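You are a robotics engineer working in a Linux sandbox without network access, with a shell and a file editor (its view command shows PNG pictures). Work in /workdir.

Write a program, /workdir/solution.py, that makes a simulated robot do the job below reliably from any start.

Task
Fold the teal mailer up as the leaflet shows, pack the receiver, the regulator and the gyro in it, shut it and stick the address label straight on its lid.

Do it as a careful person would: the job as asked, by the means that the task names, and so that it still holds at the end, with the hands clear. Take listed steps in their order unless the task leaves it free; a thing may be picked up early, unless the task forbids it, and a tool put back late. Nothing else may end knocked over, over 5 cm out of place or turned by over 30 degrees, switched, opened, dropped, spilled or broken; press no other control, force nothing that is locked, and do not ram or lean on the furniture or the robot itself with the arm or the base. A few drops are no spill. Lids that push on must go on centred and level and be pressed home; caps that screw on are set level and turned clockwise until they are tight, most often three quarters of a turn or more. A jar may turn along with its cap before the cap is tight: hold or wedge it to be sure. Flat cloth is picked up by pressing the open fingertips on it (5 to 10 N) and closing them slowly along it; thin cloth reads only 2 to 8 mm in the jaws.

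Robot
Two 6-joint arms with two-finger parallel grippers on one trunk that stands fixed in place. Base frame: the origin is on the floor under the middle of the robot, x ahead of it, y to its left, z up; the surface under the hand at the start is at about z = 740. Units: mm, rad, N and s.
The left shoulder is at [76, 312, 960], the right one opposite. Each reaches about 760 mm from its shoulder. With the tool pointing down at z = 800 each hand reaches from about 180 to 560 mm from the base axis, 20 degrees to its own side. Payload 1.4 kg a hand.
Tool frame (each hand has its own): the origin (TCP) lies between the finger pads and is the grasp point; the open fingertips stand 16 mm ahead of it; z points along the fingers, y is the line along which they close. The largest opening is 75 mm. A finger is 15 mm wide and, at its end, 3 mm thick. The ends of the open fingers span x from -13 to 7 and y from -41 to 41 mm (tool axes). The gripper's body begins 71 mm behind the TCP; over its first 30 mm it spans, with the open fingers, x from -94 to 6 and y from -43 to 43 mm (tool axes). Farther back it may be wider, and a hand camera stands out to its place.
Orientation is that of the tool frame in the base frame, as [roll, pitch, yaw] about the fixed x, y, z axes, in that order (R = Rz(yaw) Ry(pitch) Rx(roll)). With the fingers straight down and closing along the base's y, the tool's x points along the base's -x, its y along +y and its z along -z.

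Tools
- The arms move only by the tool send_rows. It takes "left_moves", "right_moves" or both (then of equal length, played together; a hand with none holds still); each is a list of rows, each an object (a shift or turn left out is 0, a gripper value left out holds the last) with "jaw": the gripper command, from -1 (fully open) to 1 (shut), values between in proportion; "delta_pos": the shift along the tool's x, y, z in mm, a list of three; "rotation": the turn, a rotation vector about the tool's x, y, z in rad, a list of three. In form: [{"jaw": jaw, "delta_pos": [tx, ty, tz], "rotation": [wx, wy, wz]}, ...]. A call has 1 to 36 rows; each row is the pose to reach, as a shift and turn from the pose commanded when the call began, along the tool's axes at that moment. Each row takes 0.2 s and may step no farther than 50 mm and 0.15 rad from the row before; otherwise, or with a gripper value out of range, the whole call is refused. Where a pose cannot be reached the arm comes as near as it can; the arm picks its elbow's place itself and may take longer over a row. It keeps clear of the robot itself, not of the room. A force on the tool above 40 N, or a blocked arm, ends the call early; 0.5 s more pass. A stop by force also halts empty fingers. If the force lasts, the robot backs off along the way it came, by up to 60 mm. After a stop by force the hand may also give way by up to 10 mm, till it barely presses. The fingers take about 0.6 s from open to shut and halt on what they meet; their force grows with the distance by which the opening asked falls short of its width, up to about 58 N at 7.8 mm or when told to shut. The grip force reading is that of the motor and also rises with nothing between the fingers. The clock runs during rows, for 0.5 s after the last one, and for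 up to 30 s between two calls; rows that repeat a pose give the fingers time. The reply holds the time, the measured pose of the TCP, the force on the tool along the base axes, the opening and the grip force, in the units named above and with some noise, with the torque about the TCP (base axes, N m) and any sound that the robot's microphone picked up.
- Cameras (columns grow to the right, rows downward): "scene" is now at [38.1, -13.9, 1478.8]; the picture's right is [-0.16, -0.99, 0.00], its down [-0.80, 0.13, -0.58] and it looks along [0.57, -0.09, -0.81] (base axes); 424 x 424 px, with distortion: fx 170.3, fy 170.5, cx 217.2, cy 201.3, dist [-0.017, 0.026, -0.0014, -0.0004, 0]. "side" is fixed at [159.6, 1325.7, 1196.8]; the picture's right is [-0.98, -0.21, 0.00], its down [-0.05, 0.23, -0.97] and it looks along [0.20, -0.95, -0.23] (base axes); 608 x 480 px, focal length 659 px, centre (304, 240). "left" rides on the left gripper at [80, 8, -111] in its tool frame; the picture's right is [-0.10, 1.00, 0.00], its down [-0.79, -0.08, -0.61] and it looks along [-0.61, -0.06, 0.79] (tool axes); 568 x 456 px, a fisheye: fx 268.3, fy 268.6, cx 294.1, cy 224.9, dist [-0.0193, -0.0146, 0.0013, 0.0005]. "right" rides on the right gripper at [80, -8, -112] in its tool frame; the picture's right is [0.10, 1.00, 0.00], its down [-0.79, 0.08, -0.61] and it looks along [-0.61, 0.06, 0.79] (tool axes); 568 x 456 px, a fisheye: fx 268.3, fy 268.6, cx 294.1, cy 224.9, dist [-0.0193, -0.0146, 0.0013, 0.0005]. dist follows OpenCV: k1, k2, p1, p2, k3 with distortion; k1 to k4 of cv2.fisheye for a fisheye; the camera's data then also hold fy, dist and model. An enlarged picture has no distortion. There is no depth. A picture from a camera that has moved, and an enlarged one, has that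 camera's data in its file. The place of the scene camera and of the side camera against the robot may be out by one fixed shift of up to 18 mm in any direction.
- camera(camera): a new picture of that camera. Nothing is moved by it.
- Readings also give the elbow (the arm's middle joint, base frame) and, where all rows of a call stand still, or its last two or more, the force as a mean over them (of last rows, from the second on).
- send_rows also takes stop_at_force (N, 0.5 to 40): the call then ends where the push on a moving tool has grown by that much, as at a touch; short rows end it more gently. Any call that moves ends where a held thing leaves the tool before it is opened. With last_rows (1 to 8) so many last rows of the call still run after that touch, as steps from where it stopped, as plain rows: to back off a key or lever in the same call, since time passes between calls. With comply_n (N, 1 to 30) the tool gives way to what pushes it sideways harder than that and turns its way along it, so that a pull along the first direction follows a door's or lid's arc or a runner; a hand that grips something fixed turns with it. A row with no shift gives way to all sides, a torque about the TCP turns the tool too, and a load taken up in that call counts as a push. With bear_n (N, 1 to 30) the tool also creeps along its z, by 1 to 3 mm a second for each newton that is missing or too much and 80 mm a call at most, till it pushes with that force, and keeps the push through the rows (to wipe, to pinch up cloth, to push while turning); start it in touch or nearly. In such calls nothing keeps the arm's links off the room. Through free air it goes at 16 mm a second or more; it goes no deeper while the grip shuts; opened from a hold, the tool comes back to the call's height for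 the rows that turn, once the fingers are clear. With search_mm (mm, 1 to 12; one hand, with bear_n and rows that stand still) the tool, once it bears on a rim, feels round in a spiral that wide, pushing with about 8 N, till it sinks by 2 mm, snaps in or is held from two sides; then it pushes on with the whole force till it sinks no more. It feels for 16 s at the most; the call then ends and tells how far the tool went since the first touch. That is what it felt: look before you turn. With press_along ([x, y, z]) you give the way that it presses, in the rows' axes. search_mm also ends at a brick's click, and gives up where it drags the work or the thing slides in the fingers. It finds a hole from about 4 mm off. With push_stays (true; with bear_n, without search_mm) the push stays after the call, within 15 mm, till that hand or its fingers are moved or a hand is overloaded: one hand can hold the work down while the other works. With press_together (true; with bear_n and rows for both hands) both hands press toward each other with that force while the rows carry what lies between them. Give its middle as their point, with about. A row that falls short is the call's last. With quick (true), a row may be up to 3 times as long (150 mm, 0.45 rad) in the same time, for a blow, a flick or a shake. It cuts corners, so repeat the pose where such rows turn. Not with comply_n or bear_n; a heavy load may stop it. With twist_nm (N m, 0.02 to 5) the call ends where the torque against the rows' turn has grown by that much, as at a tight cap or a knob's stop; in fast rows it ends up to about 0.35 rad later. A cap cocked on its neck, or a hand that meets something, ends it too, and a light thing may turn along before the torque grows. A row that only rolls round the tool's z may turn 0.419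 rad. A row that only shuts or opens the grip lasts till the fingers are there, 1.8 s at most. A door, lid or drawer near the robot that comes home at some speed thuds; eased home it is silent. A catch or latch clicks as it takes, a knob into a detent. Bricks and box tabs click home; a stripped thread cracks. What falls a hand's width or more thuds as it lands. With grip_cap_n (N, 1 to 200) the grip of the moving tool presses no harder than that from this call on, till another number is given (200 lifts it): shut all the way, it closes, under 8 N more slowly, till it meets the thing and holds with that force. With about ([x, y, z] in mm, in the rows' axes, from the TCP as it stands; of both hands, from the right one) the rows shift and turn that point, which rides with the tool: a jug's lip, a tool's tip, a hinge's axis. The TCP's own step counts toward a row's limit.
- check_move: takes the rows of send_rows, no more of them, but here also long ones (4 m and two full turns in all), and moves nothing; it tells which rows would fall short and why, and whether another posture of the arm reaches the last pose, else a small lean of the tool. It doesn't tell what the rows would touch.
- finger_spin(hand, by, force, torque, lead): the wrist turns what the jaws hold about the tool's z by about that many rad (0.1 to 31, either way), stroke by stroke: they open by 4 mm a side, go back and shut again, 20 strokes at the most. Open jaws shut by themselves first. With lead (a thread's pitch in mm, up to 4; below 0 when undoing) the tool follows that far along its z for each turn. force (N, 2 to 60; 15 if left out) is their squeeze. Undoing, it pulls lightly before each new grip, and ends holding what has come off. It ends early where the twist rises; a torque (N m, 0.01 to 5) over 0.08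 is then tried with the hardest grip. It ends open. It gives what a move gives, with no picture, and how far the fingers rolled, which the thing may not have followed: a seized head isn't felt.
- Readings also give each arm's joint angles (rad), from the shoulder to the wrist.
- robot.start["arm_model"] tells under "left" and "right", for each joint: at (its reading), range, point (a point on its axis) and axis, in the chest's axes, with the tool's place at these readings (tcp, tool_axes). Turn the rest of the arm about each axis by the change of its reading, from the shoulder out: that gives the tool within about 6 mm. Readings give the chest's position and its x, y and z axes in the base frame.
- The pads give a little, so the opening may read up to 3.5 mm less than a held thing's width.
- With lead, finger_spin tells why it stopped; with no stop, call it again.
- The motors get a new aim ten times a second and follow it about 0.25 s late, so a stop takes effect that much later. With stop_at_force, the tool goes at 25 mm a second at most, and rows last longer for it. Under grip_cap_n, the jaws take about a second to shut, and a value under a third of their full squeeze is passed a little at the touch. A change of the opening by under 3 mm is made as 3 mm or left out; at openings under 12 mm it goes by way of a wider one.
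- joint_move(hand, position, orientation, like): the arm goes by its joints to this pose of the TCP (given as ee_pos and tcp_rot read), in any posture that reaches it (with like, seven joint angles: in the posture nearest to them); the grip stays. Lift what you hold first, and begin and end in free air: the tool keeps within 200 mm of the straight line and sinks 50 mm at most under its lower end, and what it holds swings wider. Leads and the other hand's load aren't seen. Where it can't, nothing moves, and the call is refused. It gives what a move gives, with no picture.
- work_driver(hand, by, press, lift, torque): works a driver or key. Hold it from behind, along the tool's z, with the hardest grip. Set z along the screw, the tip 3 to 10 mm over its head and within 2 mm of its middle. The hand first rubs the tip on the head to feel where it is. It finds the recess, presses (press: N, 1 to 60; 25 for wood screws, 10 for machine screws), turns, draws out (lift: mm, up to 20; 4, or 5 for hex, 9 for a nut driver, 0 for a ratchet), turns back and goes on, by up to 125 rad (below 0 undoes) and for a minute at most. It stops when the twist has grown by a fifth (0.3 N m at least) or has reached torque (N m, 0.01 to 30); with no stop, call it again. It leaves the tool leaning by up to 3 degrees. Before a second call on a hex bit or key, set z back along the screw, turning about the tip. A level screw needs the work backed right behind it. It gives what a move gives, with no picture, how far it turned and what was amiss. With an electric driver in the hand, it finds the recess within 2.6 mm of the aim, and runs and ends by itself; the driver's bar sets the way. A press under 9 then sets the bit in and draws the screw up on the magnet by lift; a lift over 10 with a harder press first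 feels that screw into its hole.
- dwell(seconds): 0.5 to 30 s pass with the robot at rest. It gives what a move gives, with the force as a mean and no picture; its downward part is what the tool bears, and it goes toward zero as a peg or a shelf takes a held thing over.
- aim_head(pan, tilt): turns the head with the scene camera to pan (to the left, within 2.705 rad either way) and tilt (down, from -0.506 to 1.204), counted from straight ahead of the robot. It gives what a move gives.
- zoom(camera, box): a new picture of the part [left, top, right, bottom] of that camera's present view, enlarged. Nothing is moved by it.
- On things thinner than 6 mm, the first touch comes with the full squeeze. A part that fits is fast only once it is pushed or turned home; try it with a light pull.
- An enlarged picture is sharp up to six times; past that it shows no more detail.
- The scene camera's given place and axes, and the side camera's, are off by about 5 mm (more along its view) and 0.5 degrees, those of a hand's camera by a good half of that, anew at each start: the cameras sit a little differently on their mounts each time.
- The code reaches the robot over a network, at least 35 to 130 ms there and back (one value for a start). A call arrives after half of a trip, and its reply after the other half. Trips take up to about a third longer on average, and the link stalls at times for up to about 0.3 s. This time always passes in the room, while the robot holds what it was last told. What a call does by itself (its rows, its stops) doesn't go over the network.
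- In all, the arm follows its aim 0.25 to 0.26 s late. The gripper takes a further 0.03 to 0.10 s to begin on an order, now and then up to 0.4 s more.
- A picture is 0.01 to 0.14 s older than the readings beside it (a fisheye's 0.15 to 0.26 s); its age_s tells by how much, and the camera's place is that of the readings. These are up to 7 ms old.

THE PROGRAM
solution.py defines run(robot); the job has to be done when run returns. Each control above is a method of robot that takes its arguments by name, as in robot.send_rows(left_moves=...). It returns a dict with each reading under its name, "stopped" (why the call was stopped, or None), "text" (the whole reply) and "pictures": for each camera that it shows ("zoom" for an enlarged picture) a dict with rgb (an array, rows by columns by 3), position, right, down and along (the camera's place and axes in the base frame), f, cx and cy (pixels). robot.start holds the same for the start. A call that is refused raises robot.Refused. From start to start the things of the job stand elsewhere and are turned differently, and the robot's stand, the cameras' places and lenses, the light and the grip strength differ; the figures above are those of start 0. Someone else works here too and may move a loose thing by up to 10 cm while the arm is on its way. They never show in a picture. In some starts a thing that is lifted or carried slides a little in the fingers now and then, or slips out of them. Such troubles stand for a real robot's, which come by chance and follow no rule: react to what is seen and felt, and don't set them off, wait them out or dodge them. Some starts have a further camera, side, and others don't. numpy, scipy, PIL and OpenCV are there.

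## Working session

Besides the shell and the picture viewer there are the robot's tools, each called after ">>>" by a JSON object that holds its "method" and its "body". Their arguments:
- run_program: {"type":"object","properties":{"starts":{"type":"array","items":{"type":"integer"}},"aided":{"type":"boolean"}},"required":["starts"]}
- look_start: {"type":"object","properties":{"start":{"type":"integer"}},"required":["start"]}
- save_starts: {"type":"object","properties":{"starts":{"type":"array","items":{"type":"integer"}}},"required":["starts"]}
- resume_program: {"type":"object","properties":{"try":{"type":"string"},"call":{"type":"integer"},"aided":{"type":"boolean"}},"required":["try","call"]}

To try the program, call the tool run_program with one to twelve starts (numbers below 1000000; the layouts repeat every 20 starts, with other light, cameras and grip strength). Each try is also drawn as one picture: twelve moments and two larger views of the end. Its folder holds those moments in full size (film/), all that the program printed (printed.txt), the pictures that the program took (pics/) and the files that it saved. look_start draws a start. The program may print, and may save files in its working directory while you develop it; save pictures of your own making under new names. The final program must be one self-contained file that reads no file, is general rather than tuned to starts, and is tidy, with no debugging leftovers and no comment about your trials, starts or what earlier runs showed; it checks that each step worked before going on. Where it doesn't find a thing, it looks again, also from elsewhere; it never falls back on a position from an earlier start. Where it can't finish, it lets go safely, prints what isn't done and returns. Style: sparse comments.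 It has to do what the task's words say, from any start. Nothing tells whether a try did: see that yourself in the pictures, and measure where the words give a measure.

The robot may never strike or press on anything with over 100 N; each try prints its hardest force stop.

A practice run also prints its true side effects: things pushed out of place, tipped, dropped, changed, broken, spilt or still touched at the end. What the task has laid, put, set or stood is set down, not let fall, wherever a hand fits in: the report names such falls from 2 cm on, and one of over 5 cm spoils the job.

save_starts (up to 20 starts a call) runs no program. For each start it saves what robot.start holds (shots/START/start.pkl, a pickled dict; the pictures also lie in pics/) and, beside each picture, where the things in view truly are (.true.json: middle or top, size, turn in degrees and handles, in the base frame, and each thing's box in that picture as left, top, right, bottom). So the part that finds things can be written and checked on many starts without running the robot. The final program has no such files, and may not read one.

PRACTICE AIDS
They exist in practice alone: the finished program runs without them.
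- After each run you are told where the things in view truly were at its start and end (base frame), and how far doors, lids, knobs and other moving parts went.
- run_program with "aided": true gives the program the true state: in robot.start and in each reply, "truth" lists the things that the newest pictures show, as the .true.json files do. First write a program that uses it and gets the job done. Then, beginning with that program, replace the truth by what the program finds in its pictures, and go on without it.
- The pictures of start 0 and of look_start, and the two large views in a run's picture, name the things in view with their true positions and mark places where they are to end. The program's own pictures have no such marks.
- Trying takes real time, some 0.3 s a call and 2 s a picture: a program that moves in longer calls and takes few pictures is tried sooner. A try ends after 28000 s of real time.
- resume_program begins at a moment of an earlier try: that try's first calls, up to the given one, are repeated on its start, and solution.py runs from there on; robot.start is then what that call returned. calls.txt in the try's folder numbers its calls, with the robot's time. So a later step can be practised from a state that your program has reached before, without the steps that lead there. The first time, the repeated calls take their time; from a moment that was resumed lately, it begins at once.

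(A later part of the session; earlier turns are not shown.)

>>> {"method": "resume_program", "body": {"try": "085_start4", "call": 261, "aided": true}}

```text
start 4: the program ran to its end; ended at 660 s after 39 calls; force stops 0; side effects: none; picture: runs/087_start4/film.png
truly, at the start (base frame, mm): teal mailer middle [258.0, -112.0, 741.0], turned -104.0 degrees; receiver middle [343.0, 270.0, 752.0], turned -10.0 degrees; teal mailer inside top [262.0, -113.0, 743.0], turned -104.0 degrees; regulator middle [335.0, 195.0, 753.0], turned -3.0 degrees; gyro middle [351.0, 345.0, 752.0], turned -1.0 degrees; address label middle [328.0, -466.0, 815.0], turned -94.0 degrees; teal mailer back wall middle [343.0, -134.0, 741.0], turned to -0.0 degrees (shut 90.0, open 0.0); teal mailer left inner wall middle [306.0, 76.0, 741.0], turned to 0.0 degrees (shut 90.0, open 0.0); teal mailer left wall top middle [297.0, 43.0, 741.0], turned to 0.0 degrees (shut 90.0, open 0.0); teal mailer left back ear middle [370.0, -22.0, 741.0], turned to 0.0 degrees (shut 90.0, open 0.0); teal mailer left outer wall middle [289.0, 9.0, 741.0], turned to -0.0 degrees (shut 90.0, open 0.0); teal mailer lid middle [427.0, -155.0, 741.0], turned to -0.0 degrees (shut 90.0, open 0.0); teal mailer right back ear middle [314.0, -245.0, 741.0], turned to 0.0 degrees (shut 90.0, open 0.0); spares tray middle [343.0, 270.0, 746.0], turned -7.0 degrees; teal mailer front wall middle [173.0, -91.0, 741.0], turned to 0.0 degrees (shut 90.0, open 0.0); teal mailer right outer wall middle [227.0, -234.0, 741.0], turned to -0.0 degrees (shut 90.0, open 0.0)
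truly, at the end (base frame, mm): teal mailer middle [370.0, 28.0, 741.0], turned -114.0 degrees; receiver middle [368.0, 25.0, 751.0], turned -23.0 degrees; teal mailer inside top [373.0, 27.0, 743.0], turned -114.0 degrees; regulator middle [385.0, 73.0, 752.0], turned -23.0 degrees; gyro middle [344.0, -18.0, 751.0], turned -24.0 degrees; address label middle [328.0, -466.0, 815.0], turned -94.0 degrees; teal mailer right lid wing middle [375.0, -60.0, 862.0], turned to 97.8 degrees (shut 90.0, open 0.0); teal mailer left wall top middle [406.0, 111.0, 804.0], turned to 91.9 degrees (shut 90.0, open 0.0); teal mailer left lid wing middle [439.0, 84.0, 862.0], turned to 97.3 degrees (shut 90.0, open 0.0); teal mailer left front ear middle [377.0, 124.0, 772.0], turned to 89.5 degrees (shut 90.0, open 0.0); spares tray middle [346.0, 267.0, 746.0], turned -7.0 degrees; teal mailer left outer wall middle [407.0, 114.0, 773.0], turned to 89.6 degrees (shut 90.0, open 0.0); teal mailer left inner wall middle [405.0, 107.0, 773.0], turned to 87.4 degrees (shut 90.0, open 0.0); teal mailer right wall top middle [333.0, -54.0, 804.0], turned to 91.8 degrees (shut 90.0, open 0.0); teal mailer tuck flap middle [418.0, 7.0, 936.0], turned to 43.9 degrees (shut 90.0, open 0.0); teal mailer right outer wall middle [332.0, -57.0, 773.0], turned to 89.6 degrees (shut 90.0, open 0.0)
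truly, parts that move: teal mailer back wall turns from 90 (shut) to 0 (open) degrees: -0 at the start, -0 to 89.7 on the way, 89.5 at the end; teal mailer left inner wall turns from 90 (shut) to 0 (open) degrees: 0 at the start, 0 to 87.4 on the way, 87.4 at the end; teal mailer left wall top turns from 90 (shut) to 0 (open) degrees: 0 at the start, 0 to 92.1 on the way, 91.9 at the end; teal mailer left back ear turns from 90 (shut) to 0 (open) degrees: 0 at the start, 0 to 89.5 on the way, 89.5 at the end; teal mailer left outer wall turns from 90 (shut) to 0 (open) degrees: -0 at the start, -0 to 89.6 on the way, 89.6 at the end; teal mailer lid turns from 90 (shut) to 0 (open) degrees: -0 at the start, -20.4 to -0 on the way, -6.3 at the end; teal mailer right back ear turns from 90 (shut) to 0 (open) degrees: 0 at the start, 0 to 0 on the way, 0 at the end; teal mailer front wall turns from 90 (shut) to 0 (open) degrees: 0 at the start, 0 to 89.4 on the way, 89.3 at the end
1 w62 box 3,4,2 -2 Rfe=90 T=34 Ri=87 Rt=92 Lw=98 Ro=90 L=-8 F=88 Lt=92 Rw=98
[277] astride  l 10,55,145 d -10,-4,15 F 0,-3,0 w62 box 3,4,1 -2 Rfe=90 L=-20 Ri=88 Rt=92 Ro=90 Lw=98 F=88 T=22 Rw=98 Lt=92
[278] closed  l 10,43,145 d -10,-6,16 F 0,2,-1 w37 box 3,4,1 -2 Rfe=90 L=-15 Ri=88 Rt=92 Ro=90 Lw=98 F=88 T=27 Rw=98 Lt=92
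[280] alone  l 10,43,145 d -10,-5,16 F 0,1,0 w37 box 7,8,9 -1 t8 Lw=98 L=-9 T=38 Lt=92 Rw=98 B=88 Li=87 Lbe=90 Lo=90 F=89
[283] backed  l 10,43,145 d -10,-5,16 F 0,1,1 w37 r -21,67,46 d 1,-2,3 F 0,3,0 box -20,9,8 -18 t7 B=88 L=-10 T=40 Lw=97 Rw=98 Rt=92 Ri=88 Ro=90 Rfe=90 Lt=92
[284] (14, 114)  l 8,10,144 d -8,8,12 F -2,3,0 w33 r -22,60,46 d 2,5,3 F -1,-1,0 box -21,8,1 -18 B=89 T=43 L=-7 Rw=98 Rt=92 Ri=88 Ro=90 Lw=97 Rfe=90 Lt=92
[285] (26, 114)  l 6,0,140 d -6,1,5 F -1,1,0 w33 r -22,59,47 d 2,5,2 F 0,1,0 box -21,8,1 -18 B=89 L=-7 T=44 Rw=98 Rt=92 Ri=88 Ro=90 Lw=97 Rfe=90 F=89
[286] (38, 114)  l 4,-12,130 d -4,-2,1 F 0,1,0 w33 r -21,55,47 d 1,10,2 F 0,-1,-1 box -22,4,1 -19 B=89 L=-7 Rw=98 T=44 Rt=92 Ri=88 Ro=90 Lw=97 Rfe=90 F=89
[287] (50, 114)  l 2,-19,119 d -2,-5,-4 F -1,1,-1 w33 r -19,50,48 d -1,14,1 F -1,1,1 box -23,1,1 -21 B=89 L=-7 Rw=98 Rt=92 Ri=88 Ro=90 T=44 F=89 Lw=97 Rfe=90
[288] (62, 114)  l -1,-26,100 d 1,-6,-3 F 0,0,1 w33 r -19,43,45 d -1,21,4 F -1,0,0 box -25,-5,1 -22 B=90 L=-7 Rw=98 Rt=92 Ri=88 F=89 Ro=90 Rfe=90 T=44 Lw=97
[289] (72, 112)  l -1,-29,88 d 1,-6,-8 F 0,0,1 w33 r -19,40,44 d -1,24,5 F 1,2,1 box -26,-7,2 -23 B=90 Rt=92 L=-6 F=89 Rw=98 Ri=88 Rfe=90 Ro=90 T=44 Lt=92
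[290] rolled  l 1,-67,80 d -1,19,8 F 1,-1,1 w36 box -26,-8,1 -24 B=90 L=-6 F=89 Rt=92 Rfe=90 Ri=88 Ro=90 Rw=98 Lbe=90 Lw=97
[291] opened  l 1,-72,79 d -1,15,4 F 0,-2,0 w50 box -26,-8,1 -24 B=90 L=-6 F=89 Rt=92 Rfe=90 Ri=88 Ro=90 Rw=98 Lbe=90 Lw=97
[292] down  l 4,-78,60 d -4,13,7 F 0,1,0 w60 box -26,-8,1 -24 B=90 F=89 Rfe=90 L=-6 Rt=92 Ri=88 Ro=90 Rw=98 Lbe=90 Lw=97
[293] 8  l 15,-89,49 d -15,24,17 F 2,-1,1 w60 box -26,-8,1 -24 B=90 F=89 L=-6 Rfe=90 Rt=92 Ri=88 Ro=90 Rw=98 Lbe=90 Lw=97
[294] 12  l 27,-96,39 d -27,31,28 F 0,0,3 w60 box -26,-9,1 -24 F=89 B=90 L=-6 Rfe=90 Ri=88 Rw=98 Rt=92 Ro=90 Lbe=90 Lw=97
[296] free  l -11,-62,140 d 11,2,-10 F 0,0,-1 w60 box -26,-9,1 -24 Rw=98 Rt=92 T=44 L=-6 Rfe=90 Ri=88 F=89 Ro=90 Lw=97 B=90
  locate False [ 2.2 24.7] -13.8 {'lid': 91} 64 0.38
  locate True [9.8 5.8] -9.2 {'lid': 83} 103 0.39
[300] located  r 228,-39,172 d 2,-2,-2 F 1,2,0 box -26,-9,1 -24 Rw=98 Lt=92 Lw=97 Lo=90 Li=87 Rt=92 Lbe=90 T=44 Ro=90
MARK 300
```

```bash
cd /workdir; ./p 87 40; ls runs/087*; wc dev/steps.py dev/core.py dev/box.py dev/sight.py dev/poses.py dev/eyes.py dev/devlib.py
```

```text
[263] pinch  l 58,71,204 d 0,0,2 F 1,1,-1 w2 box 2,2,2 -0 F=88 L=-5 B=90
[265] over  l 59,61,173 d -1,2,0 F 1,-1,3 w2 box 2,2,1 -0 F=88 T=94 L=-11
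[266] free  l 111,24,217 d 0,-1,-6 F -1,1,0 w24 box 2,2,2 -0 t1 F=88 T=51 B=89
[267] above  l 20,-7,222 d 1,1,-1 F 1,-1,1 box 2,2,2 -0 t1 F=88 T=51 B=89
[268] 50  l 21,-7,206 d 0,0,2 F -1,0,-1 box 2,2,2 -0 t1 T=51 F=88 B=89
[269] 65  l 22,-13,193 d -1,-3,2 F -1,2,1 box 2,2,2 -0 T=56 F=88 B=89
[270] 80  l 23,-17,177 d -2,-3,4 F 1,-3,2 box 2,2,1 -0 T=75 F=88 L=-3 B=89
[271] 95  l 25,-17,160 d -4,-3,6 F -1,0,3 box 2,2,1 -0 T=92 F=88 L=-3
[272] 114  l 25,-15,141 d -4,0,7 F 0,-2,3 box 2,2,1 -0 T=113 F=88 L=-3
[273] 46  l 28,9,144 d -8,2,12 F 1,-2,2 box 2,2,1 -0 F=88 T=109 L=-13
[274] 40  l 25,19,143 d -15,-1,15 F 1,1,2 box 4,4,1 -2 F=88 T=83 L=-13
[275] rolled  l 18,16,139 d -18,3,23 F -1,1,0 box 3,4,2 -2 t1 T=58 F=88
[276] opened  l 17,36,148 d -17,9,32 F 1,-3,-1 w62 box 3,4,2 -2 T=34 L=-8 F=88
[277] astride  l 10,55,145 d -10,-4,15 F 0,-3,0 w62 box 3,4,1 -2 L=-20 F=88 T=22
[278] closed  l 10,43,145 d -10,-6,16 F 0,2,-1 w37 box 3,4,1 -2 L=-15 F=88 T=27
[280] alone  l 10,43,145 d -10,-5,16 F 0,1,0 w37 box 7,8,9 -1 t8 L=-9 T=38 B=88 F=89
[283] backed  l 10,43,145 d -10,-5,16 F 0,1,1 w37 r -21,67,46 d 1,-2,3 F 0,3,0 box -20,9,8 -18 t7 B=88 L=-10 T=40
[284] (14, 114)  l 8,10,144 d -8,8,12 F -2,3,0 w33 r -22,60,46 d 2,5,3 F -1,-1,0 box -21,8,1 -18 B=89 T=43 L=-7
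[285] (26, 114)  l 6,0,140 d -6,1,5 F -1,1,0 w33 r -22,59,47 d 2,5,2 F 0,1,0 box -21,8,1 -18 B=89 L=-7 T=44 F=89
[286] (38, 114)  l 4,-12,130 d -4,-2,1 F 0,1,0 w33 r -21,55,47 d 1,10,2 F 0,-1,-1 box -22,4,1 -19 B=89 L=-7 T=44 F=89
[287] (50, 114)  l 2,-19,119 d -2,-5,-4 F -1,1,-1 w33 r -19,50,48 d -1,14,1 F -1,1,1 box -23,1,1 -21 B=89 L=-7 T=44 F=89
[288] (62, 114)  l -1,-26,100 d 1,-6,-3 F 0,0,1 w33 r -19,43,45 d -1,21,4 F -1,0,0 box -25,-5,1 -22 B=90 L=-7 F=89 T=44
[289] (72, 112)  l -1,-29,88 d 1,-6,-8 F 0,0,1 w33 r -19,40,44 d -1,24,5 F 1,2,1 box -26,-7,2 -23 B=90 L=-6 F=89 T=44
[290] rolled  l 1,-67,80 d -1,19,8 F 1,-1,1 w36 box -26,-8,1 -24 B=90 L=-6 F=89
[291] opened  l 1,-72,79 d -1,15,4 F 0,-2,0 w50 box -26,-8,1 -24 B=90 L=-6 F=89
[292] down  l 4,-78,60 d -4,13,7 F 0,1,0 w60 box -26,-8,1 -24 B=90 F=89 L=-6
[293] 8  l 15,-89,49 d -15,24,17 F 2,-1,1 w60 box -26,-8,1 -24 B=90 F=89 L=-6
[294] 12  l 27,-96,39 d -27,31,28 F 0,0,3 w60 box -26,-9,1 -24 F=89 B=90 L=-6
[296] free  l -11,-62,140 d 11,2,-10 F 0,0,-1 w60 box -26,-9,1 -24 T=44 L=-6 F=89 B=90
  locate False [ 2.2 24.7] -13.8 {'lid': 91} 64 0.38
  locate True [9.8 5.8] -9.2 {'lid': 83} 103 0.39
[300] located  r 228,-39,172 d 2,-2,-2 F 1,2,0 box -26,-9,1 -24 T=44
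MARK 300
calls.txt
film
film.png
log.pkl
pics
printed.txt
solution.py
state300.pkl
  661  4615 35342 dev/steps.py
  304  1812 12822 dev/core.py
   51   346  2359 dev/box.py
  121   917  6248 dev/sight.py
   66   403  2395 dev/poses.py
  183  1229  9341 dev/eyes.py
   38   331  2973 dev/devlib.py
 1424  9653 71480 total
```

```bash
cd /workdir; grep -n "def " dev/steps.py dev/core.py dev/box.py dev/poses.py dev/eyes.py dev/devlib.py
```

```text
dev/steps.py:2:    def press(self, s, p, R, jaw, force, via=(), work=None):
dev/steps.py:8:    def off(self, s, height):
dev/steps.py:12:    def pry(self, s, panel, edge, R, width, push, lift, top):
dev/steps.py:32:    def choose_start(self):
dev/steps.py:50:    def glide(self, s, O, M, work, hold, **extra):
dev/steps.py:59:    def drag(self, O, M, spot):
dev/steps.py:61:        def both(*way, **extra):
dev/steps.py:73:    def pinch_wing(self, s):
dev/steps.py:84:    def grip(self, back, front=0, across=0, along=0, wing=None):
dev/steps.py:91:    def lift_lid(self, s):
dev/steps.py:100:    def first_folds(self, s, O):
dev/steps.py:111:    def break_front(self, s):
dev/steps.py:128:    def crease_front(self, rest):
dev/steps.py:131:        def push(a, force=0, gap=0):
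dev/steps.py:148:    def on_lid(self, a, force=0, y=238, clear=0, drag=0):
dev/steps.py:155:    def crease_back(self, rest):
dev/steps.py:174:    def hold_front(self, s, via=(), work=None):
dev/steps.py:183:    def stand_back(self, s):
dev/steps.py:191:    def fold_ear(self, s, wall):
dev/steps.py:195:        def push(e, force=0):
dev/steps.py:206:    def raise_side(self, s):
dev/steps.py:217:    def roll_side(self, s):
dev/steps.py:218:        def bend(a, r, force, width=66):
dev/steps.py:239:    def seat(self, s):
dev/steps.py:260:    def shift(self, s, y):
dev/steps.py:267:    def let_go(self, s):
dev/steps.py:271:    def close_side(self, s):
dev/steps.py:281:    def fold_tuck(self, s):
dev/steps.py:283:        def grip(t, lid=-3, F=FREE, out=0):
dev/steps.py:297:    def twist_wing(self, s):
dev/steps.py:299:        def grip(w, out=0, jaw=None):
dev/steps.py:313:    def squeeze_wing(self, s):
dev/steps.py:326:    def straddle(self, l, t, r, gap=0, tilt=None, width=None):
dev/steps.py:338:    def curl_tuck(self, s):
dev/steps.py:362:    def shut_lid(self, s):
dev/steps.py:375:        def press(l, tilt, width, force):
dev/steps.py:393:    def spot(self, cam, colour, shape, centre, reach, turns=range(0, 180, 10), rise=1):
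dev/steps.py:402:    def seek(self, colour, shape, z, near, **extra):
dev/steps.py:417:    def pick(self, name, p, P):
dev/steps.py:423:        def toll(flip, pitch, roll):
dev/steps.py:448:    def put(self, name, s, pitch):
dev/steps.py:464:    def packed(self, p):
dev/steps.py:467:    def pack(self, name, near):
dev/steps.py:485:    def find_label(self):
dev/steps.py:491:    def label_grasp(self, p, L):
dev/steps.py:493:        def toll(s, heading, slope):
dev/steps.py:507:    def label_way(self, heading, slope):
dev/steps.py:512:    def lay(self, heading):
dev/steps.py:519:        def pose(slope, free, up=0):
dev/steps.py:525:    def take_label(self):
dev/steps.py:547:    def stick_label(self, s, heading):
dev/steps.py:570:    def stage(self, k):
dev/core.py:16:def V(*v):
dev/core.py:20:def unit(v):
dev/core.py:25:def rx(a):
dev/core.py:30:def ry(a):
dev/core.py:35:def rz(a):
dev/core.py:40:def turn(w):
dev/core.py:44:def turn_of(R):
dev/core.py:48:def ori(z, x):
dev/core.py:55:def cosd(a):
dev/core.py:59:def sind(a):
dev/core.py:78:    def __init__(self, hand):
dev/core.py:87:    def fk(self, q, links=False):
dev/core.py:99:    def ik(self, p, R):
dev/core.py:117:    def give(self, q, force, moment=(0, 0, 0), at=TIP):
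dev/core.py:125:    def ease(self, tip, R):
dev/core.py:133:    def true(self, q, cal=None):
dev/core.py:139:    def eye(self, q, cal=None):
dev/core.py:145:    def solve(self, p, R):
dev/core.py:153:def project(cam, P):
dev/core.py:174:def camera_of(pic):
dev/core.py:183:    def __init__(self, robot):
dev/core.py:190:    def note(self, reply):
dev/core.py:199:    def call(self, name, **args):
dev/core.py:202:    def resync(self, h):
dev/core.py:207:    def recover(self, h):
dev/core.py:214:    def pose(self, h):
dev/core.py:219:    def aim(self, h):
dev/core.py:223:    def width(self, h):
dev/core.py:226:    def move(self, paths, speed=200.0, rate=0.6, **extra):
dev/core.py:249:    def travel(self, goals, speed=250.0):
dev/core.py:261:    def settle(self, *hands):
dev/core.py:267:    def drives(self, h, seq):
dev/core.py:278:    def play(self, steps, **extra):
dev/box.py:8:def both(half):
dev/box.py:12:def make_panels():
dev/box.py:36:def fold(angles):
dev/box.py:47:def folded(panel, point, angles):
dev/poses.py:15:def finger_edges():
dev/poses.py:24:def jaw_for(width):
dev/poses.py:28:def at(p=None, R=None, jaw=None, F=None):
dev/poses.py:32:def lean(x, y, heading):
dev/poses.py:43:def mirrored(point):
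dev/poses.py:49:def corner(R, way):
dev/poses.py:54:def blend(x, keys, values):
dev/poses.py:58:def behind(panel, point, angles, R, force=0.0):
dev/eyes.py:5:def need(done, trouble):
dev/eyes.py:18:    def __init__(self, robot):
dev/eyes.py:26:    def hands(self, s):
dev/eyes.py:29:    def world(self, s, point):
dev/eyes.py:35:    def go(self, s, work=None, hold=None, speed=180.0, rate=0.65, **extra):
dev/eyes.py:40:    def fly(self, s, work=None, hold=None):
dev/eyes.py:43:    def pair(self, spot, p, R):
dev/eyes.py:47:    def park(self):
dev/eyes.py:50:    def tip(self, s, k=0):
dev/eyes.py:54:    def felt(self, s, k=0):
dev/eyes.py:58:    def pinches(self, s, k=0):
dev/eyes.py:61:    def wait(self, seconds):
dev/eyes.py:64:    def hand_view(self, h):
dev/eyes.py:69:    def scene_view(self, centre=None, half=None):
dev/eyes.py:80:    def fit_flat(self, cam):
dev/eyes.py:85:    def find_blank(self):
dev/eyes.py:96:    def gauge(self, h, first):
dev/eyes.py:108:    def adjust(self, views, O, M):
dev/eyes.py:113:        def misfit(x):
dev/eyes.py:125:    def calibrate(self):
dev/eyes.py:147:    def locate(self, *creases):
dev/eyes.py:149:        def model(x):
dev/eyes.py:152:        def angles(x):
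dev/eyes.py:168:    def survey(self):
dev/eyes.py:176:    def corridor(self):
dev/eyes.py:181:    def ease(self, s, work=(), hold=()):
dev/devlib.py:5:    def __init__(s, robot):
dev/devlib.py:12:    def mark(s):
dev/devlib.py:14:    def note(s, r):
dev/devlib.py:17:    def call(s, name, **k):
dev/devlib.py:22:    def frame(s):
dev/devlib.py:24:    def st(s, sd, tag='', both=False, only=False):
dev/devlib.py:32:    def lk(s, cam, P, half): return s.scene_view(s.O+s.M@V(*P), half)
dev/devlib.py:33:    def see(s, sd, tag): s.lk('scene', (0, 70, 30), 290); s.st(sd, tag)
dev/devlib.py:34:    def lab(s, sd, tag):
dev/devlib.py:37:    def cam(s, c): return s.call('camera', camera=c)
dev/devlib.py:38:    def save(s): s.mark(); pickle.dump(s.log, open('log.pkl', 'wb'))
```

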